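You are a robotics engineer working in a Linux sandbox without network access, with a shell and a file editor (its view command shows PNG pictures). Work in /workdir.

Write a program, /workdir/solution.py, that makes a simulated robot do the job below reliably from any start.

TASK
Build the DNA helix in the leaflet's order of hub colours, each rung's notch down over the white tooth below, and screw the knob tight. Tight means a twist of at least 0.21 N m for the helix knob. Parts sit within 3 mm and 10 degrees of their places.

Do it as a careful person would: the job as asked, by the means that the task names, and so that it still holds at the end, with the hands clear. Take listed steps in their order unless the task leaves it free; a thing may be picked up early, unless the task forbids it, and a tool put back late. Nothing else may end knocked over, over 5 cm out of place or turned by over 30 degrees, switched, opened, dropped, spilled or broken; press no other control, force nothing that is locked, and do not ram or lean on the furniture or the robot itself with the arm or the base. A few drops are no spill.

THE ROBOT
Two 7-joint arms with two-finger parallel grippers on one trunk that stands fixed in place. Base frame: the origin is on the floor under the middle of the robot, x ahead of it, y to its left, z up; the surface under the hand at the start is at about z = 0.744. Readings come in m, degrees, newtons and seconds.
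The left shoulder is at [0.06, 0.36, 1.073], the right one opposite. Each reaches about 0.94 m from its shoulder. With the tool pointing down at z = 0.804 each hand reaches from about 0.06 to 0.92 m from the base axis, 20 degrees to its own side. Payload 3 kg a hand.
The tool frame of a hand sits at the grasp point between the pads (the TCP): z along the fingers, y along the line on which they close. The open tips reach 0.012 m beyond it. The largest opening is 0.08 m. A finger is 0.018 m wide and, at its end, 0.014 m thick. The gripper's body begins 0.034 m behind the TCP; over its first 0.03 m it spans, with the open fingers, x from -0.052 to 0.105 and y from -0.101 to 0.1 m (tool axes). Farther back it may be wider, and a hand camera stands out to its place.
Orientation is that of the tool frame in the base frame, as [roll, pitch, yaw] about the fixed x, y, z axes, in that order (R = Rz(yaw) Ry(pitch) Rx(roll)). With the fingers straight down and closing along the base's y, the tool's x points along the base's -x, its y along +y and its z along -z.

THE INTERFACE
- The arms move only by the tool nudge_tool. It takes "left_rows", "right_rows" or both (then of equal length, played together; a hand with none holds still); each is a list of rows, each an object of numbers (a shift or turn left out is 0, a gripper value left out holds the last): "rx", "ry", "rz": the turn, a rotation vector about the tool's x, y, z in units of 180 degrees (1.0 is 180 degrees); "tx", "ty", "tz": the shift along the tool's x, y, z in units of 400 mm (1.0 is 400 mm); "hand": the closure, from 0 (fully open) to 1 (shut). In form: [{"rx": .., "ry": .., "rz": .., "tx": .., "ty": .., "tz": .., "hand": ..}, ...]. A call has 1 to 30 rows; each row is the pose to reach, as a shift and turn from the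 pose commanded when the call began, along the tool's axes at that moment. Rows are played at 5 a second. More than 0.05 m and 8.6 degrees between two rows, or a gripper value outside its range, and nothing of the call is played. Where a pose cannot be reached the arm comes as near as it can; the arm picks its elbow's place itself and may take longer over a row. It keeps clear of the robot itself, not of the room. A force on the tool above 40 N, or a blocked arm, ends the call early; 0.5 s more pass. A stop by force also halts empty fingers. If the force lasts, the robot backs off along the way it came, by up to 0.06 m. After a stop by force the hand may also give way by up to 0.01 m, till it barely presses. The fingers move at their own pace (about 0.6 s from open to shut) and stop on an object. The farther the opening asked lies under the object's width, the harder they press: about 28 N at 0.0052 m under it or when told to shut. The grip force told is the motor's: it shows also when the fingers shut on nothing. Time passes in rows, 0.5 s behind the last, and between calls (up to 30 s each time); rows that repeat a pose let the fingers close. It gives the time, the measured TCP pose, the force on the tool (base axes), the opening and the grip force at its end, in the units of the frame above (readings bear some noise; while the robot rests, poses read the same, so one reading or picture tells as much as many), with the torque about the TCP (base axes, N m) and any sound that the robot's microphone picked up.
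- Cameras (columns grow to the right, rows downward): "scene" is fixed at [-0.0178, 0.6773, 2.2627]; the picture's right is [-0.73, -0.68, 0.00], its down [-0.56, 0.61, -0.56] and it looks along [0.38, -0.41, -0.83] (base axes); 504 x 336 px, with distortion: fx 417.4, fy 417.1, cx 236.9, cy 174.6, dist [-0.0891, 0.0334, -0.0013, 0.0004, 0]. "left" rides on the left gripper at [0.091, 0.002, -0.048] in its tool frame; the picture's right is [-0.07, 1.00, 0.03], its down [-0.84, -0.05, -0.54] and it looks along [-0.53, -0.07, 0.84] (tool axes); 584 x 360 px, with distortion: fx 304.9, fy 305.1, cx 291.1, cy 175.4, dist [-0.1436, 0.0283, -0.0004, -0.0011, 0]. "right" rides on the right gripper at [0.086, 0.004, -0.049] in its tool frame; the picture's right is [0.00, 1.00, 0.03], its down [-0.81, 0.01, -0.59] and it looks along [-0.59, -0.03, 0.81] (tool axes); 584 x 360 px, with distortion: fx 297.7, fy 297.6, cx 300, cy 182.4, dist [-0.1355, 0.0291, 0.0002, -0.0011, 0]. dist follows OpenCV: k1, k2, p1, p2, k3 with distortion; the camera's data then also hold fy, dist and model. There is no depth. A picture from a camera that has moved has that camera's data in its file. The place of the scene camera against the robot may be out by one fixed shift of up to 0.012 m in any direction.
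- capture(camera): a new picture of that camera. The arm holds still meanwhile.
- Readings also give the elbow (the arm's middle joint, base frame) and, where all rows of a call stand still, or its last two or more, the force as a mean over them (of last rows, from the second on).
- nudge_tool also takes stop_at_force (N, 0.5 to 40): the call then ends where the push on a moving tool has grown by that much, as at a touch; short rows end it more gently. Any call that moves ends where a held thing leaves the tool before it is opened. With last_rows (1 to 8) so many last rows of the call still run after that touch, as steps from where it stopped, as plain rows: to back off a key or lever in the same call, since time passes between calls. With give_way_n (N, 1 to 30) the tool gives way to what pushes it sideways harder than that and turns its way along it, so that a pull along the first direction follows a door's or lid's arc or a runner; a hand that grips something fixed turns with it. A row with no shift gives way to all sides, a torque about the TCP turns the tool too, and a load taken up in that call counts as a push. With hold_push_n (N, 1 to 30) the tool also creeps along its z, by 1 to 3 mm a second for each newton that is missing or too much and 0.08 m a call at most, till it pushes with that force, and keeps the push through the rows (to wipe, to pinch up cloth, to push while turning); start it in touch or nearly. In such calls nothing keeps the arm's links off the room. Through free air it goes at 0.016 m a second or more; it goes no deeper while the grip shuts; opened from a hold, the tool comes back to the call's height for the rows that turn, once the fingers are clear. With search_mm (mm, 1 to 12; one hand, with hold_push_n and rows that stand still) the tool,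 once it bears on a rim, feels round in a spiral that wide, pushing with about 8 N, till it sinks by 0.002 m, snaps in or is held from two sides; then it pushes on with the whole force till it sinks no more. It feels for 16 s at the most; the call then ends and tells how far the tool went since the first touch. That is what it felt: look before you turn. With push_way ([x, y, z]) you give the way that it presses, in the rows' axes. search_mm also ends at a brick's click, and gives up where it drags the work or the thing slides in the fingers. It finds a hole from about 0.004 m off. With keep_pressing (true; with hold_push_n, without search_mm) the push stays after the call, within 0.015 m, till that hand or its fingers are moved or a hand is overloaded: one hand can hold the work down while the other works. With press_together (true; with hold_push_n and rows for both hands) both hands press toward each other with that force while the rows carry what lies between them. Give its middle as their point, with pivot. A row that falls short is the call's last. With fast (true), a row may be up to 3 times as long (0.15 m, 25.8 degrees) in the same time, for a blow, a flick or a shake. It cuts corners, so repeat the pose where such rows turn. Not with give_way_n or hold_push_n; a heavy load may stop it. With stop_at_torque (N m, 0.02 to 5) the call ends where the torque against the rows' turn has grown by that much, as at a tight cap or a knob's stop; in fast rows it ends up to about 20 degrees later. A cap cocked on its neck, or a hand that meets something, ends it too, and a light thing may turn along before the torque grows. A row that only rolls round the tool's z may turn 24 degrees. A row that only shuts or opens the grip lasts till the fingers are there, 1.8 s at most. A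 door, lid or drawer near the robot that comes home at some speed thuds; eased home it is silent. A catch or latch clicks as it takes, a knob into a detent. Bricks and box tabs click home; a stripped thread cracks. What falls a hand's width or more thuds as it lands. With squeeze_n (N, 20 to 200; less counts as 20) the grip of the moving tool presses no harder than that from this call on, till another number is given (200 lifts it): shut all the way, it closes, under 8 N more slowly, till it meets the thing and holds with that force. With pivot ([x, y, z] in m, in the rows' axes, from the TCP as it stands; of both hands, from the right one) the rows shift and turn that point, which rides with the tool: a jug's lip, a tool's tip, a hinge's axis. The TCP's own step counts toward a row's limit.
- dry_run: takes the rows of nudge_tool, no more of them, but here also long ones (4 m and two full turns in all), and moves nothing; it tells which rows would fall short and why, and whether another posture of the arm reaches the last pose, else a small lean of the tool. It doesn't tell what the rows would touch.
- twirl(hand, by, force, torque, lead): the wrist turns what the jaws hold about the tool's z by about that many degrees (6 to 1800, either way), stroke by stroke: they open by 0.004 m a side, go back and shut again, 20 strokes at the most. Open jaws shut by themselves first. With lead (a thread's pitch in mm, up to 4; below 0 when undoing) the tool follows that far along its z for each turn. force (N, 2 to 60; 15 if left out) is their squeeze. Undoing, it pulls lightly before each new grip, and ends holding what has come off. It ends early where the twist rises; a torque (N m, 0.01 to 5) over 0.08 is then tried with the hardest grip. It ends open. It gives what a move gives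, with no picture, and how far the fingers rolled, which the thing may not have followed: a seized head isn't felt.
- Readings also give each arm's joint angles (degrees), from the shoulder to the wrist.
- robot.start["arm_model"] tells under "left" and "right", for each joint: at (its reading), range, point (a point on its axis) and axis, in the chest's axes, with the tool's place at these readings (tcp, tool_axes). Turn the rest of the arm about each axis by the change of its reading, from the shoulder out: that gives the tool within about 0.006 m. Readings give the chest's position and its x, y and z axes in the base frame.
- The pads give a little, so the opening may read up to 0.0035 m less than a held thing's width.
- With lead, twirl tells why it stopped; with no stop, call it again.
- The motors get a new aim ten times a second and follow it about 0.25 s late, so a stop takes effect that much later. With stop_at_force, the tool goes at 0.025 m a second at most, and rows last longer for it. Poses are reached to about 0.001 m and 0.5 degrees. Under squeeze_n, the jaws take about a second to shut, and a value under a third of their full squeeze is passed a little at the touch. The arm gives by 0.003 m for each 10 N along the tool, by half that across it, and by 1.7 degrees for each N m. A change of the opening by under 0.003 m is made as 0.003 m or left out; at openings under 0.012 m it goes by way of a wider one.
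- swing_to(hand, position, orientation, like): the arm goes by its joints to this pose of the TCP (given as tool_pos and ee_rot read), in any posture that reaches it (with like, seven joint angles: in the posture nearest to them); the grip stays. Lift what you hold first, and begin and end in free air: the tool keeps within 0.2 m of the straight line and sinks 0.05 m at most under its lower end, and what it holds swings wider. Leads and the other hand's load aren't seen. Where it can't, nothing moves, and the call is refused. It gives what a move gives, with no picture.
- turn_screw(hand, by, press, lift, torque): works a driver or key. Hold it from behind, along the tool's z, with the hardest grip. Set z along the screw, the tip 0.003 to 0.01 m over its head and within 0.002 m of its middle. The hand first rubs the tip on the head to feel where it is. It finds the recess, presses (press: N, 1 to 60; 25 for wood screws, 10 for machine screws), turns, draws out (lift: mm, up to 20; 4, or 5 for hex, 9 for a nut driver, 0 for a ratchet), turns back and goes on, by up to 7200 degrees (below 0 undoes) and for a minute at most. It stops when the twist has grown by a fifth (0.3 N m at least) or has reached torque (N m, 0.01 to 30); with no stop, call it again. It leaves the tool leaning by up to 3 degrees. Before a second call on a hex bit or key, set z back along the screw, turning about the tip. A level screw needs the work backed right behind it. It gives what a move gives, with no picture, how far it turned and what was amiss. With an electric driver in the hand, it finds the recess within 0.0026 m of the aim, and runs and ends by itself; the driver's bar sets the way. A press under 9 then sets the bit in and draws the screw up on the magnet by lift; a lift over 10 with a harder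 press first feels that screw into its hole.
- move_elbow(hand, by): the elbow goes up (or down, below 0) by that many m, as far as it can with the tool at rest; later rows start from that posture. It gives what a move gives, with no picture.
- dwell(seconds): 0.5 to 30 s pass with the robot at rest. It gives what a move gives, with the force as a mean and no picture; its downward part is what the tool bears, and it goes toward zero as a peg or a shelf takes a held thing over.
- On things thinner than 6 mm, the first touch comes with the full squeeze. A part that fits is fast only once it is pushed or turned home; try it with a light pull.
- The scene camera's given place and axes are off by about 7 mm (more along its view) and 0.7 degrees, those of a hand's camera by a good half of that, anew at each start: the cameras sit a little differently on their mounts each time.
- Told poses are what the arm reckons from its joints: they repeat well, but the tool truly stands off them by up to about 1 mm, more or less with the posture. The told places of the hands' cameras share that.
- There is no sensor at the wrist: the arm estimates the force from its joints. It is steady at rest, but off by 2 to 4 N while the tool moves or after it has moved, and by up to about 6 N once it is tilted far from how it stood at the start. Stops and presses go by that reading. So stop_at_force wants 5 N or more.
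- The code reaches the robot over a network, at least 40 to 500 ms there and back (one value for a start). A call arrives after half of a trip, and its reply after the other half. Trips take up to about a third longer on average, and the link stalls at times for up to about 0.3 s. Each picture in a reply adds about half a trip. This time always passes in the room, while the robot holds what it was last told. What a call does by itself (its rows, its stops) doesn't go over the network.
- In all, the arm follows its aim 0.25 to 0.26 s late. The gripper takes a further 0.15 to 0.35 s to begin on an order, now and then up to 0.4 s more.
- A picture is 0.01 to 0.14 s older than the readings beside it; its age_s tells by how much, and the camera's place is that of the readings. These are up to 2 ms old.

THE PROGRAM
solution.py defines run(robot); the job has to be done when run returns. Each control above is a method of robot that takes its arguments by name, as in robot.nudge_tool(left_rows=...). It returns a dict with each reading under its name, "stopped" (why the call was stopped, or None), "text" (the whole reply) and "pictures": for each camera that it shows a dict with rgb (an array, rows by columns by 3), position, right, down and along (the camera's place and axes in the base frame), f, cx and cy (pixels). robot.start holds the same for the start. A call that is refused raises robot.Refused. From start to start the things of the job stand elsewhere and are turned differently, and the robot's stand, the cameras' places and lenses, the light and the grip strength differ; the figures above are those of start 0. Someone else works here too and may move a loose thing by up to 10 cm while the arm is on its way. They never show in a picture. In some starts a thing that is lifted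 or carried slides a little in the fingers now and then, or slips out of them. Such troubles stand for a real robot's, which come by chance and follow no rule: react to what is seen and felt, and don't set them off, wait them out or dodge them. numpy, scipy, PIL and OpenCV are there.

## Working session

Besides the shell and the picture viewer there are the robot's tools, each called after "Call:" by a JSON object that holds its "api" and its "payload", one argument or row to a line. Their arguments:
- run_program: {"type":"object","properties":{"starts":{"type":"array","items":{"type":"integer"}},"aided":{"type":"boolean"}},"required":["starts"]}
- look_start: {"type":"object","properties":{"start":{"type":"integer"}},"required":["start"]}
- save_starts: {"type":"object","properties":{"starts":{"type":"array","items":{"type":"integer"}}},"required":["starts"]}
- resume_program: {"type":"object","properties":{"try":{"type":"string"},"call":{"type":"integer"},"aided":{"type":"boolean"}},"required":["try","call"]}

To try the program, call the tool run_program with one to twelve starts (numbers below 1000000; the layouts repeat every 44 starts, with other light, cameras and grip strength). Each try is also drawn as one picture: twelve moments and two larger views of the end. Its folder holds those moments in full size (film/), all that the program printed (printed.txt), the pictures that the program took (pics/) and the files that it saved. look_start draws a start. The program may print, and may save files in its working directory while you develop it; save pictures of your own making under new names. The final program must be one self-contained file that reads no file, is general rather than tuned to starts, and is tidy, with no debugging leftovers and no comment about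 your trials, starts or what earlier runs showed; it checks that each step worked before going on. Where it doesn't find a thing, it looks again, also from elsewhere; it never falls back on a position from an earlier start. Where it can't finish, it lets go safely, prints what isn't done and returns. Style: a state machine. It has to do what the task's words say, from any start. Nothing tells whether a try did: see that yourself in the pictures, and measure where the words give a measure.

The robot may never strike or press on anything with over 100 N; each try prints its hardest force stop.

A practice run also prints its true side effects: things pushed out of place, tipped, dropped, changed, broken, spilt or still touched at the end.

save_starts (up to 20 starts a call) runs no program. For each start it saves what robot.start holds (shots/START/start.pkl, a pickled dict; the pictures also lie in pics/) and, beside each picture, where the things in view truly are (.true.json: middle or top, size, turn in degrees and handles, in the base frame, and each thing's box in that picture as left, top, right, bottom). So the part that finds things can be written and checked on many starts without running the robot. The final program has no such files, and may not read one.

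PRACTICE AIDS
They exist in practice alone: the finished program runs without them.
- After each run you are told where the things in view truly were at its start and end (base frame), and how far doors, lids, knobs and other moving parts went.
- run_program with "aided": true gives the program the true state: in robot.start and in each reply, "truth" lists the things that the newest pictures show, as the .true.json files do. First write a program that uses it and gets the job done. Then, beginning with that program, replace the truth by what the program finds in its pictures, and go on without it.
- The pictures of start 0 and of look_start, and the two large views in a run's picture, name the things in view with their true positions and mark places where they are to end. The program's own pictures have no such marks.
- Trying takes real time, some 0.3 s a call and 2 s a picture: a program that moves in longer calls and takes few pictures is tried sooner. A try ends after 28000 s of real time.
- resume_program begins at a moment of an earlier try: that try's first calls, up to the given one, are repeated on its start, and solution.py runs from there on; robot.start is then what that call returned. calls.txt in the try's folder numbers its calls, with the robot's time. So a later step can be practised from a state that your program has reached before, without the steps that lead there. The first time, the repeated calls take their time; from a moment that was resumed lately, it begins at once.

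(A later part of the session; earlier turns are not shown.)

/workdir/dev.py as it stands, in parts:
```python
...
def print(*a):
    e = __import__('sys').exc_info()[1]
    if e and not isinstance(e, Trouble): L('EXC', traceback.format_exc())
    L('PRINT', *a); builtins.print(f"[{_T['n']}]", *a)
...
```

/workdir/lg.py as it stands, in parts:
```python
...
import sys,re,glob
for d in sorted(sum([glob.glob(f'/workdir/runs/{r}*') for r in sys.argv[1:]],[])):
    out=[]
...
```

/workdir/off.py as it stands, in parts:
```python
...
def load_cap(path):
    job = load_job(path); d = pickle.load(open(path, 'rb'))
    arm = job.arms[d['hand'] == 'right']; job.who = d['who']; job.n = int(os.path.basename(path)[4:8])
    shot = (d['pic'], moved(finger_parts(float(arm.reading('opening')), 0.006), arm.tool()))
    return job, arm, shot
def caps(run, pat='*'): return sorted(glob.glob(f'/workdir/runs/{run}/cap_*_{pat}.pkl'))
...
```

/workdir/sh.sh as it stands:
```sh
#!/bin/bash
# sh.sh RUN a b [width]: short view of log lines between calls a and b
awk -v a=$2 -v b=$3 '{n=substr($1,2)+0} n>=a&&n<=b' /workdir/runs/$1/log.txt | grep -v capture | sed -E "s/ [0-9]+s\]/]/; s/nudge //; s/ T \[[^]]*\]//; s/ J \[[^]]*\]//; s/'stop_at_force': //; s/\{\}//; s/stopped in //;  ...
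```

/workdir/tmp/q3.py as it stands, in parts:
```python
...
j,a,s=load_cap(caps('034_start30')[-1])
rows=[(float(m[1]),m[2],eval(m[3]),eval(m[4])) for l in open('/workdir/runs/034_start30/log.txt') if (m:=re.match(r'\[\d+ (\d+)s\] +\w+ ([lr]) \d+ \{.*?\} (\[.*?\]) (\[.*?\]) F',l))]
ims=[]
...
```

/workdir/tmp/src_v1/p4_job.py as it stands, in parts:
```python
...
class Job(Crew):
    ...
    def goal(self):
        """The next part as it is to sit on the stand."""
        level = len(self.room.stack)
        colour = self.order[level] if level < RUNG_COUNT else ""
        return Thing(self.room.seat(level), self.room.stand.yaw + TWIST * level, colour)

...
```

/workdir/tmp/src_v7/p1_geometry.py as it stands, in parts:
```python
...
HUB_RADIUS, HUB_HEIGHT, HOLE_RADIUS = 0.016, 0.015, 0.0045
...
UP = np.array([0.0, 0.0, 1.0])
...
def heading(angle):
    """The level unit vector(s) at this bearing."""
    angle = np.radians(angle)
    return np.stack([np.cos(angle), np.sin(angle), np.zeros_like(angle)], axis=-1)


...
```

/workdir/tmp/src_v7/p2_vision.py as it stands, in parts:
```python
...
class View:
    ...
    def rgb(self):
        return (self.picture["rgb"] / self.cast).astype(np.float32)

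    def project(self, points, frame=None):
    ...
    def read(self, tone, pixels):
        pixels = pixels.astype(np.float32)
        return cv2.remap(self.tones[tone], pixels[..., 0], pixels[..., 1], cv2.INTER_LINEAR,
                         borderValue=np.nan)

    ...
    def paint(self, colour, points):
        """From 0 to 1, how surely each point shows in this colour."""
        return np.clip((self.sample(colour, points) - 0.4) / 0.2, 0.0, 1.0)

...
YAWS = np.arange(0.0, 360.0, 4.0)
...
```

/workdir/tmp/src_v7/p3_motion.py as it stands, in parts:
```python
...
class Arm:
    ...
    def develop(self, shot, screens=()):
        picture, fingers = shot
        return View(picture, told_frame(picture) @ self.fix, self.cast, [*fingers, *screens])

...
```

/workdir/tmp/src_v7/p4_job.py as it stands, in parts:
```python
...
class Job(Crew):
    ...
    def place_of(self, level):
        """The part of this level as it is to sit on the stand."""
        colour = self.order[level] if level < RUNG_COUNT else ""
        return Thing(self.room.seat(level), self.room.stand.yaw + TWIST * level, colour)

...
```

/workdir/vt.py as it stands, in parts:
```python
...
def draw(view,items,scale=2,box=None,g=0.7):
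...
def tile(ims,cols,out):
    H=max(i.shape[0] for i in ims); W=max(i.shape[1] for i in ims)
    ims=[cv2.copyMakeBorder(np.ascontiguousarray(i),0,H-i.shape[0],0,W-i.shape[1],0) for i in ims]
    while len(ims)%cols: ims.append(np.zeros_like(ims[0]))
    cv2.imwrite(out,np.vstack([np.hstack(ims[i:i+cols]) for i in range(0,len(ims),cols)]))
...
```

```bash
cd /workdir && cat > jam.py <<'EOF'
# jam.py RUN...: threadings that were let go above the seat
import sys,re,glob
tot=0
for d in sorted(sum([glob.glob(f'/workdir/runs/{r}*') for r in sys.argv[1:]],[])):
    L=open(d+'/log.txt').read().split('\n'); table=None; out=[]
    for i,l in enumerate(L):
        if m:=re.search(r'\] table \w+ (\S+)',l): table=float(m[1])
        if (m:=re.search(r'^\[(\d+) .*STATE thread level (\d)$',l)):
            lev=int(m[2]); z=None; info=''; F0=None; Fs=[]
            for k in L[i+1:]:
                if 'STATE' in k: break
                if q:=re.search(r"stop_at_force': (\d)\.0\} \[\S+ \S+ (\S+)\].* F (\[.*?\])",k): z=float(q[2]); Fs.append(eval(q[3]))
                if q:=re.search(r'sight_held d (\[.*?\]) (\[.*?\]).*tilt (\d+)',k): info=re.sub(r' +',' ',f'{q[1]}{q[2]} t{q[3]}')
            tot+=1
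            if z and z-table-.016-.026-.015*lev>.003: out.append(f'{m[1]} L{lev} h{(z-table-.016)*1000:.0f} {info}')
    if out: print(d.split('/')[-1],' | '.join(out))
print(tot)
EOF
python jam.py 025 033 034 035; grep -h -o "grasp_force[^,]*" runs/035_start34/log.txt | head -2
```

```text
025_start13 182 L0 h29 [ 0.3 -0. -3.9][-0. 4.2 -0. ] t5
025_start37 469 L3 h75 [ 0.9 -0. -2.5][ 0. 1.6 -0. ] t2
033_start113 359 L3 h101 [ 1.4 -0. 0.5][-0. -0.3 -0. ] t0
033_start23 518 L4 h89 [ 0.2 0. -3.8][-0. 3.6 0. ] t4
033_start95 969 L9 h167 [-0.6 0. -2. ][-0. 3.3 0. ] t4
034_start22 611 L5 h171 [-1.1 -0. 0.3][0. 0.3 0. ] t1 | 719 L6 h123 [-1. 0. -2.1][-0. -3. -0.] t4
034_start28 434 L5 h104 [ 1.5 -0. -2.7][ 0. 4.1 -0. ] t4
034_start30 321 L2 h59 [-2.4 0. -3.3][0. 3.1 0. ] t4
034_start33 536 L6 h119 [ 1.2 0. -2.8][0. 3.4 0. ] t4
035_start30 618 L6 h176 [-0.5 -0. 0.8][0. 0.4 0. ] t0
035_start34 359 L3 h136 [-2. 0. -0.][-0. 0. -0.] t1 | 445 L4 h172 [-1.6 -0. 2.5][-0. 1.8 0. ] t3 | 664 L7 h172 [0.2 0. 2.9][-0. 3.7 -0. ] t4
035_start38 687 L6 h119 [-0.1 0. -3.6][ 0. -3.1 -0. ] t4 | 1014 L9 h167 [ 0.4 -0. -0.6][ 0. -0.6 0. ] t1
035_start39 423 L3 h75 [ 1.5 -0. -1.7][ 0. -0.3 0. ] t4 | 567 L5 h104 [ 2.4 0. -2.8][-0. -2.5 -0. ] t3
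035_start99 167 L0 h159 [ 3.3 -0. 3.2][-0. -3.2 0. ] t3 | 274 L2 h117 [ 1. -0. 1.][0. 3.4 0. ] t1
258
```

```bash
cd /workdir && grep -n "STATE tighten" runs/035_start34/log.txt; awk '{n=substr($1,2)+0} n>=1172&&n<=1201' runs/035_start34/log.txt | sed -E 's/ [0-9]+s\]/]/; s/nudge //; s/ J \[[^]]*\]//; s/  +/ /g; s/, /,/g' | grep -v TEXT | cut -c1-170
```

```text
1317:[1074 1793s] STATE tighten level 10
1392:[1145 1889s] STATE tighten level 10
1469:[1218 1988s] STATE tighten level 10
[1172] r 3 {} [0.5908,-0.0666,0.929] [-179.9,0.3,-141.2] F [0.9,0.5,0.7] T [-0.03,0.04,-0.06] op 0.0497 [-59.0,-167.0]
[1173] r 3 {} [0.591,-0.0667,0.9291] [-180.0,-0.1,-146.3] F [0.6,0.3,0.3] T [-0.05,-0.03,-0.08] op 0.0497 [-59.0,-167.0]
[1174] r 3 {} [0.591,-0.0662,0.9291] [179.6,0.3,-151.2] F [1.4,0.2,0.8] T [-0.02,-0.05,-0.16] op 0.0497 [-59.0,-167.0]
[1175] r 3 {} [0.591,-0.0663,0.9291] [179.6,0.3,-156.1] F [1.8,1.3,-0.6] T [-0.05,0.05,-0.17] op 0.0497 [-59.0,-167.0]
[1176] r 3 {} [0.5911,-0.0663,0.9282] [179.6,0.3,-161.2] F [2.3,0.0,-0.2] T [0.09,0.09,-0.22] op 0.0497 [-59.0,-167.0]
[1177] r 3 {} [0.591,-0.0664,0.9285] [179.6,-0.2,-166.1] F [0.3,-0.5,0.8] T [0.12,-0.15,-0.07] op 0.0497 [-59.0,-167.0]
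[1178] r 17 {} [0.5909,-0.0667,0.9287] [-179.9,0.1,-46.2] F [-0.3,-1.9,1.5] T [0.24,-0.06,-0.08] op 0.0497 [-59.0,-167.0]
[1179] r 1 {} [0.5909,-0.0669,0.9288] [180.0,0.1,-46.2] F [-0.5,-2.5,1.1] T [0.25,0.0,-0.05] op 0.0308 [-59.0,-167.0]
[1180] r 1 {} [0.5909,-0.0669,0.9288] [180.0,0.1,-46.2] F [-0.5,-2.5,1.0] T [0.23,-0.01,-0.05] op 0.0308 [-59.0,-167.0]
[1181] r 8 {'hold_push_n': 10.0} [0.591,-0.0669,0.9287] [-179.8,0.1,-46.1] F [-2.2,-5.6,8.8] T [0.27,-0.02,0.04] op 0.0308 [-59.0,-167.0]
[1182] r 3 {'hold_push_n': 10.0} [0.5909,-0.0672,0.9279] [-179.8,0.0,-51.0] F [-1.5,-4.0,8.3] T [0.1,0.08,0.19] op 0.0311 [-60.0,-167.0]
[1183] r 3 {'hold_push_n': 10.0} [0.5912,-0.0677,0.9274] [-179.8,-0.1,-55.9] F [-2.1,-1.9,9.8] T [-0.25,0.16,0.17] op 0.0315 [-60.0,-167.0]
[1184] r 3 {'hold_push_n': 10.0} [0.5914,-0.0682,0.9274] [-179.8,0.0,-61.0] F [-1.2,-3.3,9.7] T [-0.1,0.13,0.11] op 0.0315 [-60.0,-167.0]
[1185] r 3 {'hold_push_n': 10.0} [0.5912,-0.0681,0.9274] [-179.9,0.0,-66.1] F [-2.3,-7.1,8.8] T [0.11,0.08,0.09] op 0.0311 [-60.0,-167.0]
[1186] r 3 {'hold_push_n': 10.0} [0.5911,-0.0681,0.9274] [-179.8,0.0,-71.1] F [-3.3,-6.1,11.2] T [0.02,0.07,0.0] op 0.0308 [-60.0,-167.0]
[1187] r 3 {'hold_push_n': 10.0} [0.5909,-0.0678,0.9274] [-179.9,0.0,-75.9] F [-3.0,-4.7,9.7] T [-0.01,0.16,0.1] op 0.0304 [-60.0,-167.0]
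[1188] r 3 {'hold_push_n': 10.0} [0.591,-0.0671,0.9273] [-179.7,0.1,-80.6] F [-2.7,-2.3,11.2] T [-0.17,0.23,0.22] op 0.0301 [-61.0,-168.0]
[1189] r 3 {'hold_push_n': 10.0} [0.5907,-0.0668,0.9266] [-179.8,0.2,-86.0] F [-2.1,-1.0,11.8] T [-0.04,0.24,0.18] op 0.0304 [-61.0,-168.0]
[1190] r 3 {'hold_push_n': 10.0} [0.5907,-0.0668,0.9261] [-180.0,0.3,-91.0] F [-2.4,-1.1,7.4] T [-0.12,0.12,0.07] op 0.0308 [-61.0,-168.0]
[1191] r 3 {'hold_push_n': 10.0} [0.5905,-0.0668,0.9252] [-179.9,0.5,-95.7] F [-3.0,-0.8,9.2] T [-0.13,0.14,0.08] op 0.0311 [-61.0,-168.0]
[1192] r 3 {'hold_push_n': 10.0} [0.5907,-0.0673,0.9249] [179.8,0.2,-100.8] F [-5.3,-5.1,11.1] T [-0.03,0.19,0.14] op 0.0315 [-61.0,-168.0]
[1193] r 3 {'hold_push_n': 10.0} [0.5905,-0.0666,0.9243] [179.9,0.4,-106.1] F [-2.9,-2.1,8.4] T [0.08,0.0,0.07] op 0.0315 [-63.0,-169.0]
[1194] r 3 {'hold_push_n': 10.0} [0.5905,-0.0659,0.9233] [-180.0,0.1,-111.2] F [-2.7,0.4,10.3] T [-0.04,0.18,-0.12] op 0.0315 [-63.0,-169.0]
[1195] r 1 {} [0.5905,-0.066,0.9233] [-180.0,0.0,-111.3] F [1.5,1.0,0.5] T [-0.03,0.18,-0.2] op 0.0504 [-63.0,-169.0]
[1196] r 1 {} [0.5905,-0.0659,0.9233] [-180.0,0.0,-111.3] F [1.4,1.0,0.5] T [-0.03,0.17,-0.2] op 0.0504 [-63.0,-169.0]
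[1197] r 1 {} [0.5905,-0.0659,0.9233] [-180.0,0.0,-111.3] F [1.5,1.0,0.5] T [-0.03,0.17,-0.2] op 0.0801 [-63.0,-169.0]
[1198] r 1 {} [0.5905,-0.0659,0.9233] [-180.0,0.0,-111.3] F [1.4,1.0,0.5] T [-0.02,0.17,-0.2] op 0.0801 [-63.0,-169.0]
[1199] r 6 {} [0.5909,-0.0673,0.9691] [-180.0,0.0,-111.3] F [-0.5,-0.1,-0.7] T [0.18,-0.05,0.05] op 0.0801 [-63.0,-169.0]
[1200] r 2 {} [0.5909,-0.0673,0.9689] [-180.0,0.0,-111.3] F [-0.5,-0.1,-0.7] T [0.17,-0.06,0.05] op 0.0801 [-63.0,-169.0]
[1201] r 2 {} [0.5907,-0.0646,0.9734] [-180.0,0.0,-111.2] F [-0.2,-0.5,1.6] T [0.22,-0.04,0.0] op 0.0801 [-63.0,-169.0]
[1201] twist [np.float64(0.19083333333333333),np.float64(0.24375000000000002)] [0.591,-0.065,0.92] yaw -63.0 tilt 0 z [0.909,0.93] [0.591,-0.065,0.829] yaw -169.0 tilt 0 
[1201] STATE check_knob level 10
```

```bash
cd /workdir && cat > tmp/q6.py <<'EOF'
exec(open('/workdir/off.py').read())
fs=[f for f in caps('035_start30') if 655<int(os.path.basename(f)[4:8])<=681]
L=[load_cap(f) for f in fs]; views=[a.develop(s) for j,a,s in L]; job=L[-1][0]; goal=job.place_of(6)
top = goal.p + UP * HUB_HEIGHT + 0.011 * heading(YAWS)[None]
ims=[]
for (j,a,s),v in zip(L,views):
    u=v.project(goal.p); px=np.round(v.project(top[0])).astype(int); rgb=np.median(v.rgb[px[:,1],px[:,0]],axis=0); r,g,b=rgb/(rgb.sum()+15); c=(r-g)/2**.5+1j*(r+g-2*b)/6**.5
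    print(a.side,a.cast,rgb.round(),round(abs(c),3),round(np.degrees(np.angle(c))),np.nanmean(v.paint('green',top)).round(2))
    ims.append(draw(v,[],2,(max(u[0]-110,0),max(u[1]-90,0),u[0]+110,u[1]+90),g=1))
tile(ims,3,'/workdir/tmp/g1.png')
EOF
python tmp/q6.py; ./sh.sh 035_start36 1118 1142 170 | grep -v STATE; grep -E "^\[12[45][0-9] .*(stock|PRINT)|^\[13[0-9][0-9] .*(stock|sight_held|rod|tooth|close)|^\[12[6-9][0-9] .*(stock|sight_held|rod|tooth|close)" runs/035_start36/log.txt | cut -c1-220
```

```text
left [1.0846 1.0289 0.8869] [23. 39. 20.] 0.146 142 0.08
left [1.0846 1.0289 0.8869] [19. 34. 16.] 0.165 141 0.05
left [1.0846 1.0289 0.8869] [ 64. 128.  74.] 0.175 158 0.73
right [1.0418 1.0073 0.951 ] [18. 37. 18.] 0.174 149 0.59
right [1.0418 1.0073 0.951 ] [16. 34. 15.] 0.183 147 0.58
right [1.0418 1.0073 0.951 ] [28. 64. 35.] 0.192 160 0.75
[1118] move_ r 0 {'hand': 'right','by': 0.3} [0.6987,-0.3641,0.8666] [-179.8,12.2,179.9] F [0.9,-0.7,1.3] op 0.0796 
[1119] r 1 [0.6987,-0.3643,0.8666] [-179.9,12.2,179.9] F [1.2,0.0,2.2] op 0.0796 
[1121] r 10 [0.7163,-0.3019,0.8573] [-180.0,22.1,114.7] F [0.2,0.3,0.7] op 0.0796 
[1122] move_ r 0 {'hand': 'right','by': 0.3} [0.7167,-0.3019,0.8572] [179.9,22.1,114.8] F [-0.6,1.3,0.3] op 0.0796 
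[1123] r 1 [0.7164,-0.3022,0.8566] [180.0,22.0,114.8] F [0.1,1.4,0.1] op 0.0796 
[1125] r 11 [0.7404,-0.3648,0.8763] [-179.8,-8.0,179.6] F [-0.5,1.3,-0.7] op 0.0796 
[1126] move_ r 0 {'hand': 'right','by': 0.3} [0.7404,-0.3649,0.8763] [-179.8,-8.0,179.6] F [-0.4,1.3,-0.8] op 0.0796 
[1127] r 1 [0.7404,-0.3649,0.8763] [-179.8,-8.0,179.6] F [-0.5,1.3,-0.7] op 0.0796 
[1128] close [ 0.7444 -0.3615 0.7528] -0.2 0 0 true [0.745,-0.362,0.762] yaw 150.0 tilt 0 z [0.752,0.773]
[1129] l 11 [0.3799,0.4496,1.0788] [180.0,-0.1,179.8] F [-0.2,-1.8,-0.8] op 0.0796 
[1130] r 1 [0.7402,-0.3647,0.8768] [-179.8,-8.0,179.6] F [0.4,1.3,0.4] op 0.0496 
[1131] r 1 [0.7403,-0.3646,0.8768] [-179.8,-8.0,179.6] F [0.3,1.3,0.4] op 0.0496 
[1132] r 7 [0.7448,-0.3621,0.8227] [-179.8,0.1,-140.1] F [1.4,0.5,0.0] op 0.0496 
[1133] r 2 [0.7449,-0.3621,0.8228] [-179.8,0.1,-140.1] F [1.4,0.5,0.0] op 0.0496 
[1134] move_ r 0 {'hand': 'right','by': 0.3} [0.745,-0.3622,0.8227] [-179.7,0.1,-140.1] F [0.0,-0.2,-0.3] op 0.0496 
[1135] r 2 [0.7445,-0.3612,0.8217] [179.7,0.0,-140.1] F [-0.2,0.0,-0.4] op 0.0496 
[1136] move_ r 0 {'hand': 'right','by': 0.3} [0.7445,-0.3614,0.8215] [179.8,-0.1,-140.0] F [-0.5,-0.2,2.3] op 0.0496 
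[1137] r 1 [0.7445,-0.3614,0.8214] [179.8,-0.1,-140.1] F [-0.9,-0.6,1.4] op 0.0496 
[1138] fit still_there d [-0.9 -0.3 0. ] [0. 0. 0.] sup 0.71 107 | at [ 0.7439 -0.3623 0.7528] 40.0 true [0.745,-0.362,0.762] yaw 150.0 tilt 0 z [0.752,0.773]
[1139] r 2 [0.7444,-0.3611,0.7972] [179.7,-0.1,-140.0] F [1.1,0.1,0.4] op 0.0496 
[1140] r 10 {8.0} [0.7443,-0.3611,0.771] [179.8,-0.1,-140.1] F [0.8,0.4,1.4] op 0.0496 
[1141] r 1 [0.7443,-0.3612,0.7711] [179.8,-0.1,-140.1] F [0.8,0.1,1.3] op 0.0304 
[1142] r 1 [0.7443,-0.3612,0.7711] [179.8,-0.1,-140.1] F [0.8,0.1,1.3] op 0.0304 
[1250 2015s] PRINT THREAD: the knob did not go on to the rod
[1279 2065s] stock True 0 rungs 2 trays; stand [ 0.6461 -0.0226  0.7488] knob [0.495  0.0515 0.7488] true [0.495, 0.05, 0.758] yaw 150.0 tilt 0 z [0.748, 0.769]
[1316 2121s] close  [0.4945 0.0506 0.7488] -6.2 0 0 true [0.495, 0.05, 0.758] yaw 150.0 tilt 0 z [0.748, 0.769]
[1331 2145s] fit sight_held d [0.5 0.  0.1] [-0.  -0.2 -0. ] sup 0.69 16 | at [ 0.6458 -0.0195  0.9485] -60.2 true [0.646, -0.019, 0.958] yaw 170.0 tilt 0 z [0.947, 0.969]
[1331 2145s] rod [-0.9744  0.225   0.    ] -0.8
[1333 2146s] rod [ 0.861   0.5086 -0.    ] -0.4
[1337 2152s] fit sight_held d [ 0.2 -0.   0. ] [ 0.   0.1 -0. ] sup 0.94 16 | at [ 0.6468 -0.0201  0.9331] -60.2 true [0.646, -0.02, 0.943] yaw 170.0 tilt 0 z [0.932, 0.953]
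```

View /workdir/tmp/g1.png

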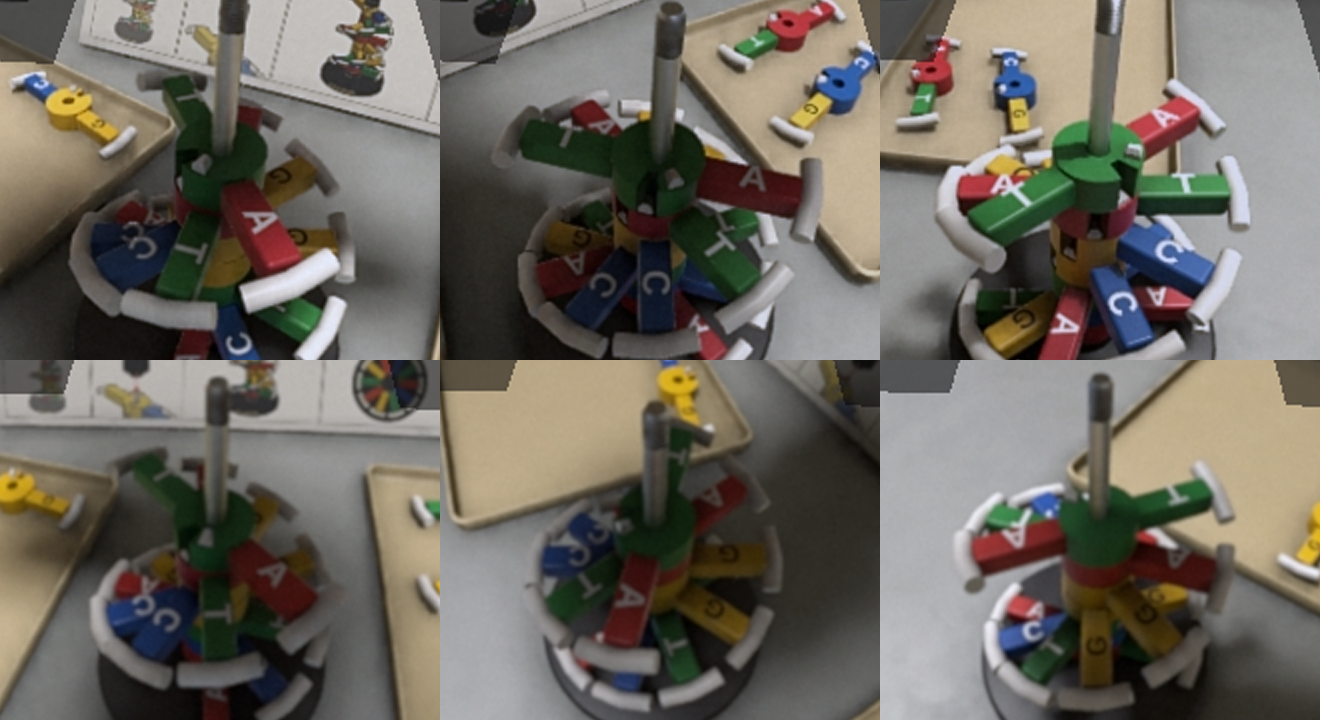

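```bash
cd /workdir && ls && wc -l src/* && cat mk.sh && ls tries 2>/dev/null | tail -20
```

```text
__pycache__
base.py
dev.py
e1.py
ed.py
ev.sh
jam.py
lg.py
lp.sh
mk.sh
mont.py
off.py
pics
res.py
runs
sh.sh
shots
sj.sh
solution.py
src
start0
summ.py
tmp
tools.py
up.py
vt.py
   193 src/p1_geometry.py
   640 src/p2_vision.py
   495 src/p3_motion.py
   952 src/p4_job.py
  2280 total
#!/bin/bash
# mk.sh [dev] : builds solution.py
cd /workdir; cat src/p1_*.py src/p2_*.py src/p3_*.py src/p4_*.py > solution.py
if [ "$1" = dev ]; then cat dev.py >> solution.py; [ -n "$2" ] && cat "$2" >> solution.py; fi
python -m py_compile solution.py && wc -l solution.py
```

```bash
cd /workdir && sed -n 1,520p src/p4_job.py
```

```text
# ---------------------------------------------------------------------------- moving about
ABOVE = 0.05
MARGINS = (0.0013, 0.0003, -0.001)


class Crew:
    """The two arms in the room: routes, viewpoints, picking up and putting down."""

    def __init__(self, robot):
        readings = dict(robot.start)
        self.arms = [Arm(robot, readings, side) for side in ("left", "right")]
        self.room = Room()
        self.missed_at, self.lost_at = [], None

    def other(self, arm):
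        return self.arms[arm is self.arms[0]]

    def nearest_first(self, p):
        return sorted(self.arms, key=lambda arm: gap(arm.shoulder, p))

    def forward(self):
        """The bearing from the table's front edge to its back."""
        return bearing(self.room.sheet.R[:, 0]) if self.room.sheet else 0.0

    def bare_spots(self):
        """Places on the table in front of the leaflet and the stand, the best first."""
        stand = self.room.stand.p
        sheet = self.room.sheet or placed(stand + (0.32, 0.0, HEADER_HEIGHT))
        spots = sheet(level_grid(np.array([-0.41, 0.0, -HEADER_HEIGHT]), 0.12, 0.28, 0.04))
        spots = [spot for spot in map(self.room.ground, spots.reshape(-1, 3))
                 if spot[2] == self.room.table]
        obstacles = self.room.obstacles()

        def merit(spot):
            room = obstacles.distance(np.array([spot, spot + UP * 0.01])).min()
            nearest, farthest = sorted(gap(spot, arm.shoulder) for arm in self.arms)
            return (4 * min(room, 0.1) - gap(spot, stand)
                    - 3 * max(farthest - 0.68, 0.0) - max(0.5 - nearest, 0.0))

        return sorted(spots, key=merit, reverse=True)

    def route(self, arm, goal):
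        """The cheapest free way to the goal by way of a few raised poses; None if there is none.
        With a load, height costs more. The wrist may pass straight only on an upright stretch."""
        obstacles, start, load = self.room.obstacles(), arm.aim, arm.load()
        ends = min(obstacles.clearance(arm, pose, arm.opening, load) for pose in (start, goal))
        wanted = min(0.015, ends - 0.001)
        apart = min(0.04, arm.apart(start, self.other(arm)) - 0.002)
        spare = min(0.0, arm.spare_reach(start)) - 0.004
        front = self.room.stand.p - heading(self.forward()) * 0.22 if self.room.stand else goal.p
        vias = [start, goal, Pose(front, (start.yaw + goal.yaw) / 2, (start.tilt + goal.tilt) / 2)]
        vias += [pose.shifted(unit(arm.shoulder - pose.p) * 0.12) for pose in (start, goal)]
        nodes = [goal] + [via.at_height(self.room.table + height) for via in vias
                          for height in (0.07, 0.14, 0.25, 0.33)]

        def passable(pose):
            over_end = min(gap(pose.p, start.p), gap(pose.p, goal.p)) < 1e-6
            return (arm.reaches(pose, spare, -np.inf if over_end else EASY_BEND - 2.0)
                    and arm.apart(pose, self.other(arm)) >= apart
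                    and obstacles.clearance(arm, pose, arm.opening, load) >= wanted)

        queue, done, serial = [(0.0, 0, 0.0, [start])], set(), count(1)
        while queue:
            _, _, cost, path = heappop(queue)
            here = path[-1]
            if here in done or len(path) > 1 and not all(map(passable, path[-2].towards(here, 0.015, 7))):
                continue
            if here is goal:
                return path[1:]
            done.add(here)
            for node in nodes:
                height = (here.p[2] + node.p[2]) / 2 - self.room.table
                more = cost + 0.02 + np.linalg.norm(node.p - here.p) * (1 + 10 * height * arm.holds())
                heappush(queue, (more + np.linalg.norm(goal.p - node.p), next(serial), more,
                                 path + [node]))
        return None

    def follow_route(self, arm, goal, within):
        other = self.other(arm)
        path = self.route(arm, goal)
        if path is None and other.held is None and other.miss(self.parking(other)) > 0.02:
            back = self.route(other, self.parking(other))
            if back:
                other.move(*back, within=0.01)
                path = self.route(arm, goal)
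        if path is None:
            raise Trouble(f"no free way for the {arm.side} hand")
        arm.move(*path, step=0.04 if arm.held is None else 0.025, within=within)

    def travel(self, arm, goal, within=0.004):
        other = self.other(arm)
        if other.held is None and arm.held is None and arm.apart(goal, other) < 0.08:
            self.park(other)
        try:
            self.follow_route(arm, goal, within)
        except Stuck:
            self.untangle(arm)
            self.follow_route(arm, goal, within)
        arm.raise_elbow()

    def parking(self, arm):
        return Pose(np.array([0.38, 0.45 * arm.sign, self.room.table + 0.33]), 0.0)

    def park(self, arm):
        if arm.miss(self.parking(arm)) > 0.02:
            self.travel(arm, self.parking(arm), within=0.01)
        if arm.wound_up():
            self.untangle(arm)

    def untangle(self, arm):
        """Lifts the stiff arm from the shoulder till it is over everything, and swings it home."""
        parking, out = self.parking(arm), arm.aim.p - arm.shoulder
        lift = max(parking.p[2] - arm.aim.p[2], 0.0)
        swing = Rotation.from_rotvec(unit(np.cross(out, UP)) * 1.5 * lift / np.linalg.norm(out))
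        high = Frame(swing.as_matrix() @ arm.aim.frame.R, arm.aim.p + UP * lift)
        self.follow_route(arm, Pose.of(high, arm.aim.yaw), within=0.06)
        arm.swing(parking)

    def vantages(self, arm, target, stances):
        """Yields those of the stances (distance, yaw, tilt) that the arm can take, as poses
        from which nothing stands before the target."""
        obstacles = self.room.obstacles()
        for distance, yaw, tilt in stances:
            pose = arm.facing(target, distance, yaw, tilt)
            eye = pose.frame(arm.mount.p)
            sight = np.linspace(eye, target + unit(eye - target) * 0.09, 25)
            if (arm.reaches(pose, 0.01) and abs(eye[1] - self.room.stand.p[1]) < 0.52
                    and obstacles.clearance(arm, pose, OPEN) > 0.02
                    and obstacles.distance(sight).min() > 0.004):
                yield pose

    def look(self, arm, target, distances, turn=0.0, tilts=(0.0, 12.0, 25.0)):
        """Takes the camera to a good place, looking about this far round from straight out
        of the shoulder, and returns its shot; None if there is no such place."""
        yaw = bearing(target - arm.shoulder) + turn
        stances = [(distance, yaw + more, tilt) for more in (0, -20, 20) for distance in distances
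                   for tilt in tilts]
        pose = next(self.vantages(arm, target, stances), None)
        if pose is None:
            return None
        self.travel(arm, pose)
        self.open_hand(arm)
        return arm.snap()

    def open_hand(self, arm):
        if arm.opening != OPEN:
            arm.spread(OPEN)

    def can_grip(self, arm, grip, thing, obstacles, margin=MARGINS[0]):
        """Whether the hand can come straight down to this grip, and go up again. A pose that
        has failed is not tried twice."""
        pose = arm.unwound(grip.on(thing))
        tips = pose.p[2] - np.abs(pose.frame.R[2]) @ (0.009, 0.0, 0.012)
        return (tips > self.room.table and arm.reaches(pose, 0.002)
                and all(pose.frame.offset(failed.frame) > 0.005 for failed in arm.failed_poses)
                and all(obstacles.clearance(arm, pose.shifted(UP * rise), grip.opening) > margin
                        for rise in (0.0, 0.012, 0.025, ABOVE)))

    def still_there(self, arm, thing):
        """A last look before the grip. It cannot judge a rung that lies askew, nor a thing that
        it has missed before and that was then found in the same place."""
        if thing.roll or any(gap(thing.p, place) < 0.003 for place in self.missed_at):
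            return True
        fit = fit_thing([arm.view()], parts_of(thing), placed(thing.p, thing.yaw),
                        flat_spread(0.003, 3.0))
        if fit.seen > 40 and (fit.support < 0.25 or gap(fit.frame.p, thing.p) > 0.005):
            self.missed_at.append(thing.p)
            return False
        return True

    def pick_up(self, arm, grip, thing):
        """Grips the thing and lifts it. False if it is no longer where it was seen. The pose
        counts as failed until the fingers hold."""
        pose = arm.unwound(grip.on(thing))
        arm.failed_poses.append(pose)
        arm.spread(grip.opening)
        self.travel(arm, pose.shifted(UP * ABOVE), within=0.001)
        if not self.still_there(arm, thing):
            arm.failed_poses.pop()
            return False
        arm.move(pose.shifted(UP * 0.026), within=0.001)
        if arm.feel_to(pose) or arm.aim.p[2] - pose.p[2] < 0.0025:
            arm.spread(0.0)
            arm.held, arm.grip = thing, grip
        if not arm.holds():
            self.let_go(arm, grip.opening)
            return False
        arm.failed_poses.pop()
        self.room.remove(thing)
        arm.move(arm.aim.shifted(UP * ABOVE), step=0.012)
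        self.check_hold(arm)
        return True

    def check_hold(self, arm):
        if not arm.holds():
            raise Trouble(f"the {arm.side} hand lost its load")

    def let_go(self, arm, opening):
        arm.spread(opening)
        arm.held = arm.grip = None
        arm.move(arm.aim.shifted(UP * ABOVE), step=0.012)

    def can_lay(self, arm, grip, thing, obstacles):
        return (obstacles.around(thing).min() > 0.028
                and arm.reaches(arm.unwound(grip.on(thing)), 0.015)
                and self.can_grip(arm, grip, thing, obstacles))

    def put_down(self, arm, target):
        """Lays the held thing down as the target says."""
        pose = arm.unwound(arm.grip.on(target))
        self.travel(arm, pose.shifted(UP * ABOVE))
        self.check_hold(arm)
        arm.move(pose.shifted(UP * 0.015), step=0.012)
        arm.feel_to(pose, step=0.0015, force=6.0)
        self.let_go(arm, arm.grip.opening)
        self.room.add(target)

    def layings(self, arm, grip, thing, obstacles, spots=None):
        """Yields ways for the thing to lie on the bare table that suit this grip, the best first."""
        for spot, turn in product(self.bare_spots()[:spots], sorted(range(-125, 126, 25), key=abs)):
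            target = replace(thing, p=spot, yaw=bearing(spot - arm.shoulder) + turn - grip.local.yaw)
            if self.can_lay(arm, grip, target, obstacles):
                yield target

    def slide_clear(self, thing):
        """Draws a thing that no grip gets at a little way towards free room and the nearer arm,
        under a light press of the shut fingers."""
        arm, obstacles = self.nearest_first(thing.p)[0], self.room.obstacles(without=thing)

        def at(shift):
            return replace(thing, p=thing.p + shift)

        def merit(shift):
            room = np.minimum(obstacles.around(at(shift)), 0.025)
            return room.min() + room.mean() - 0.4 * max(gap(at(shift).p, arm.shoulder), 0.78)

        tightest = min(obstacles.around(thing).min(), cloud_of(thing)[0, 3]) - 0.0005
        shifts = [shift for shift in np.vstack([heading(YAWS[::4]) * way for way in (0.012, 0.03)])
                  if all(obstacles.around(at(shift * share)).min() > tightest
                         for share in (0.25, 0.5, 0.75, 1.0))]
        for shift, touch in product(sorted(shifts, key=merit, reverse=True)[:8], touches(thing)):
            if all(self.can_grip(arm, touch, way, obstacles) for way in (thing, at(shift))):
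                pose = arm.unwound(touch.on(thing))
                arm.spread(0.0)
                self.travel(arm, pose.shifted(UP * ABOVE))
                arm.move(pose.shifted(UP * 0.012), step=0.012)
                arm.feel_to(pose, step=0.0015, force=6.0)
                arm.play([arm.aim] * 5 + arm.aim.towards(arm.aim.shifted(shift), 0.002, 1.0),
                         hold_push_n=6.0, push_way=(-UP @ pose.frame.R).tolist())
                arm.resume()
                arm.move(arm.aim.shifted(UP * ABOVE), step=0.012)
                return

    def rise(self, arm):
        """Takes the hand straight up till it and its load are clear of everything. A load that
        has caught on something is let down again and left there."""
        obstacles, start = self.room.obstacles(), arm.aim
        for rise in np.arange(0.0, 0.3, 0.01):
            pose = start.shifted(UP * rise)
            if obstacles.clearance(arm, pose, arm.opening, arm.load()) > 0.012:
                break
        free = arm.feel_to(pose, step=0.005) and arm.reading("wrist_force")[2] > -9.0
        if arm.held and not free:
            arm.feel_to(start)
            self.let_go(arm, arm.grip.opening)

    def empty_hands(self):
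        """Gets both hands clear, and lays what they hold on the table."""
        for arm in self.arms:
            arm.resume()
            if arm.held and not arm.holds():
                arm.spread(arm.grip.opening)
                arm.held = arm.grip = None
                self.lost_at = arm.aim.p
            self.rise(arm)
        for arm in self.arms:
            if arm.held:
                self.park(self.other(arm))
                target = next(self.layings(arm, arm.grip, arm.held, self.room.obstacles()), None)
                if target is None:
                    raise Trouble("there is no free place on the table")
                self.put_down(arm, target)


# ---------------------------------------------------------------------------- the job
HOVER = 0.008
PROUD = 0.0017
TRUST = 0.7
AIM_SHORT = 0.0005
TIGHT, SURELY_TIGHT = 0.21, 0.3
PATIENCE = 60
SEARCH = sorted(product(range(-4, 5), range(-2, 3)), key=lambda xy: xy[0] ** 2 + 3 * xy[1] ** 2)
CALIBRATION_STANCES = ((0.28, -70, -20.0), (0.28, -35, 15.0), (0.2, 0, -25.0), (0.26, 0, 22.0),
                       (0.2, 10, 0.0), (0.24, 45, -15.0), (0.2, 85, 5.0), (0.24, 120, -10.0))
Plan = namedtuple("Plan", "cost arm grip thing target")


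class State(Enum):
    SURVEY = auto()
    CALIBRATE = auto()
    READ = auto()
    MEASURE_STAND = auto()
    FETCH = auto()
    ALIGN = auto()
    THREAD = auto()
    CHECK_RUNG = auto()
    RESEAT = auto()
    RUN_DOWN = auto()
    TIGHTEN = auto()
    CHECK_KNOB = auto()
    RECOVER = auto()
    GIVE_UP = auto()
    DONE = auto()


class Job(Crew):
    """One method for each state; each returns the next state."""

    def __init__(self, robot):
        super().__init__(robot)
        self.calibrated = self.stand_measured = self.stand_yaw_known = False
        self.led_home = self.wary = False
        self.order = self.placer = self.goal = self.entry = self.misfit = self.came_from = None
        self.survey_shots, self.looked_in_vain, self.twists = [], [], []
        self.knob_gap = 0.0
        self.patience = PATIENCE

    def run(self, state=State.SURVEY):
        """Each step uses up patience, a trouble more of it; each part that is set renews it."""
        while state is not State.DONE:
            self.patience -= 1
            try:
                following = getattr(self, state.name.lower())()
            except (Trouble, ValueError, cv2.error) as trouble:
                print(f"{state.name}: {trouble}")
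                self.patience -= 4
                following = State.DONE if state is State.GIVE_UP else State.RECOVER
            self.came_from, state = state, following
            if self.patience <= 0 and state is not State.DONE:
                state = State.GIVE_UP

    # ---- looking round
    def survey(self):
        room, self.survey_shots = self.room, []
        for x, spread, yaw in ((0.6, 0.235, 0.0), (0.52, 0.15, 25.0), (0.66, 0.2, -20.0)):
            for arm in self.arms:
                for step, tilt in ((-0.04, -18.0), (0.04, -3.0)):
                    place = np.array([x + step, arm.sign * spread - 0.065, room.table + 0.375])
                    self.travel(arm, Pose(place, yaw * arm.sign, tilt))
                    self.open_hand(arm)
                    self.survey_shots.append((arm, arm.snap()))
            if self.take_stock(self.survey_shots):
                break
        if room.stand is None or not room.rungs + room.stack:
            raise Trouble("the kit is not to be seen")
        if not self.calibrated:
            return State.CALIBRATE
        if self.order is None:
            return State.READ
        if not self.stand_measured:
            return State.MEASURE_STAND
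        return self.go_on()

    def go_on(self):
        """A part that is not on the table may be on the rod."""
        room = self.room
        if len(room.rungs) + len(room.stack) < RUNG_COUNT:
            return State.CHECK_RUNG
        if len(room.stack) == RUNG_COUNT and not room.knob:
            return State.CHECK_KNOB
        room.rod_taken = False
        return State.FETCH

    def take_stock(self, shots):
        """Finds all things in these shots, and tells whether nothing is missing."""
        room, patch = self.room, self.room.patch()
        for arm in self.arms:
            arm.cast *= colour_cast([arm.develop(shot) for taker, shot in shots if taker is arm],
                                    level_grid(patch[0], 0.25, 0.4, 0.005))
        stands = find_stands([arm.develop(shot) for arm, shot in shots], patch[0], 0.25, 0.42,
                             room.stack_parts())
        if not stands:
            return False
        if room.stand is None or gap(stands[0], room.stand.p) > 0.005:
            room.stand = Thing(stands[0], room.stand.yaw if room.stand else 0.0)
            self.stand_measured = False
        views = [arm.develop(shot, room.screens()) for arm, shot in shots]
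        room.trays = find_trays(views, *patch)
        room.rungs = []
        for rung in self.rungs_in(views, 0.5):
            if room.is_free(rung.p, 0.028):
                room.rungs.append(rung)
        if self.order:
            self.add_fallen_rungs(views)
        knobs = [] if room.rod_taken and len(room.stack) == RUNG_COUNT else self.knobs_in(views)
        room.knob = Thing(min(knobs, key=self.vain_looks)) if knobs else None
        if not self.calibrated:
            return len(room.rungs) >= RUNG_COUNT - 2 and len(room.trays) == 2
        knob = room.knob is not None and not self.vain_looks(room.knob.p)
        parts = len(room.rungs) + len(room.stack) + knob + room.rod_taken
        return parts == RUNG_COUNT + 1 and len(room.trays) == 2

    def rungs_in(self, views, support):
        """The sightings of rungs in these views, the closest first."""
        sightings = [(np.linalg.norm(rung.p - view.frame.p), rung) for view in views
                     for rung in find_rungs(view, *self.room.patch(), self.room.ground, support)]
        return [rung for _, rung in sorted(sightings, key=lambda sighting: sighting[0])]

    def add_fallen_rungs(self, views):
        """A rung that is still missing may lie askew or on another one, and so fit badly."""
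        room = self.room
        missing = Counter(self.order[len(room.stack) + room.rod_taken:])
        missing.subtract(rung.colour for rung in room.rungs)
        for support in (0.45, 0.3, 0.15):
            for rung in self.rungs_in(views, support) if +missing else []:
                if (missing[rung.colour] > 0 and room.near_kit(rung.p) and not self.vain_looks(rung.p)
                        and not any(map(rung.is_like, room.rungs))):
                    room.rungs.append(rung)
                    missing[rung.colour] -= 1

    def knobs_in(self, views):
        """The places near the kit where something like the knob shows, the likeliest first."""
        room = self.room
        middle, *halves = room.patch()
        return [room.ground(p) for p in find_knobs(views, middle + UP * TRAY_FLOOR / 2, *halves, 0.4)
                if room.is_free(p, 0.025) and room.near_kit(p)]

    def vain_looks(self, place):
        """How often a close look has found nothing there."""
        return sum(gap(place, spot) < 0.02 for spot in self.looked_in_vain)

    def calibrate(self):
        """Feels the table's height, and finds how the cameras sit from views of the rungs."""
        room, shots = self.room, list(self.survey_shots)
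        table = self.feel_table(self.nearest_first(room.stand.p)[0])
        for thing in [room.stand, *room.trays, *room.rungs]:
            thing.p[2] += table - room.table
        room.table = table
        for arm in self.arms:
            nearest = sorted(room.rungs, key=lambda rung: gap(rung.p, arm.shoulder))[:3]
            middle = np.mean([rung.p for rung in nearest], axis=0)
            shots += [(arm, self.look(arm, middle, (distance, distance + 0.05, distance + 0.1),
                                      turn * arm.sign, (tilt, tilt / 2)))
                      for distance, turn, tilt in CALIBRATION_STANCES]
        for _ in range(2):
            fixes = fit_mounts([
                (self.arms.index(arm), arm.develop(shot), rung) for arm, shot in shots if shot
                for rung in find_rungs(arm.develop(shot), *room.patch(), room.ground)])
            if fixes is None:
                raise Trouble("the cameras' views do not agree")
            for arm, fix in zip(self.arms, fixes):
                arm.fix = arm.fix @ fix
        self.calibrated = True
        return State.SURVEY

    def feel_table(self, arm):
        spot = self.bare_spots()[0]
        pose = arm.unwound(Pose(spot + UP * 0.012, bearing(spot - arm.shoulder)))
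        arm.spread(0.02)
        self.travel(arm, pose.shifted(UP * 0.04))
        for step in (0.002, 0.0006):
            if arm.feel_to(pose.shifted(-UP * 0.025), step, force=6.0):
                raise Trouble("the table is not to be felt")
            height = arm.tool().p[2] - 0.012
            arm.move(arm.aim.shifted(UP * 0.005))
        arm.move(pose.shifted(UP * 0.06))
        return height

    def read(self):
        room = self.room
        counts = Counter(rung.colour for rung in room.rungs)
        if counts.total() != RUNG_COUNT:
            raise Trouble(f"{counts.total()} rungs are to be seen")
        target = room.stand.p + (0.3, 0.0, HEADER_HEIGHT)
        votes = Counter()
        for attempt, arm in enumerate(np.repeat(self.nearest_first(target), 5)):
            turn = (0, 8, -8, 16, -16)[attempt % 5] - bearing(target - arm.shoulder)
            nearest = 0.3 + 0.02 * (attempt % 3) if attempt else 0.42
            shot = self.look(arm, target, np.arange(nearest, 0.62, 0.025), turn + self.forward(),
                             (32.0, 26.0, 38.0))
            header = shot and find_header(arm.develop(shot), room.stand.p)
            if not header:
                continue
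            target = header((0.0, -0.05, 0.0))
            reading = read_header(arm.develop(shot), header, counts)
            if reading:
                order, room.sheet = reading
                target = room.sheet((0.0, -0.05, 0.0))
                votes[order] += 1
                if 2 * votes[order] - votes.total() >= 2:
                    self.order = order
                    print("The leaflet's order:", ", ".join(order))
                    return State.SURVEY
        raise Trouble("the leaflet is not to be read")

    def measure_stand(self):
        """Finds the rod's place and the way that the topmost tooth points."""
        room, level = self.room, len(self.room.stack)
        views = self.views_of(room.seat(level))
        base = fit_outline(views, BASE_PARTS + room.stack_parts(), room.stand.frame,
                           flat_spread(0.004, 0.0), reaches=LONG_REACHES)
        fit = fit_outline(views, BASE_PARTS + ROD_PARTS, base.frame, flat_spread(0.001, 0.0))
        if fit.support < 0.3:
            raise Trouble("the stand is not where it was")
        room.stand.p = fit.frame.p
        if level == RUNG_COUNT or self.stand_yaw_known and self.go_on() is State.CHECK_RUNG:
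            yaw = room.stand.yaw
        elif level == 0:
            yaw = find_tooth(views, room.stand.p)
        else:
            top = find_threaded(views, self.place_of(level - 1), room.stand.p)
            yaw = top and top.yaw - TWIST * (level - 1)
        if yaw is None:
            raise Trouble("the topmost tooth is not to be seen")
        room.stand.yaw = yaw
        self.stand_measured = self.stand_yaw_known = True
        return self.go_on()
```

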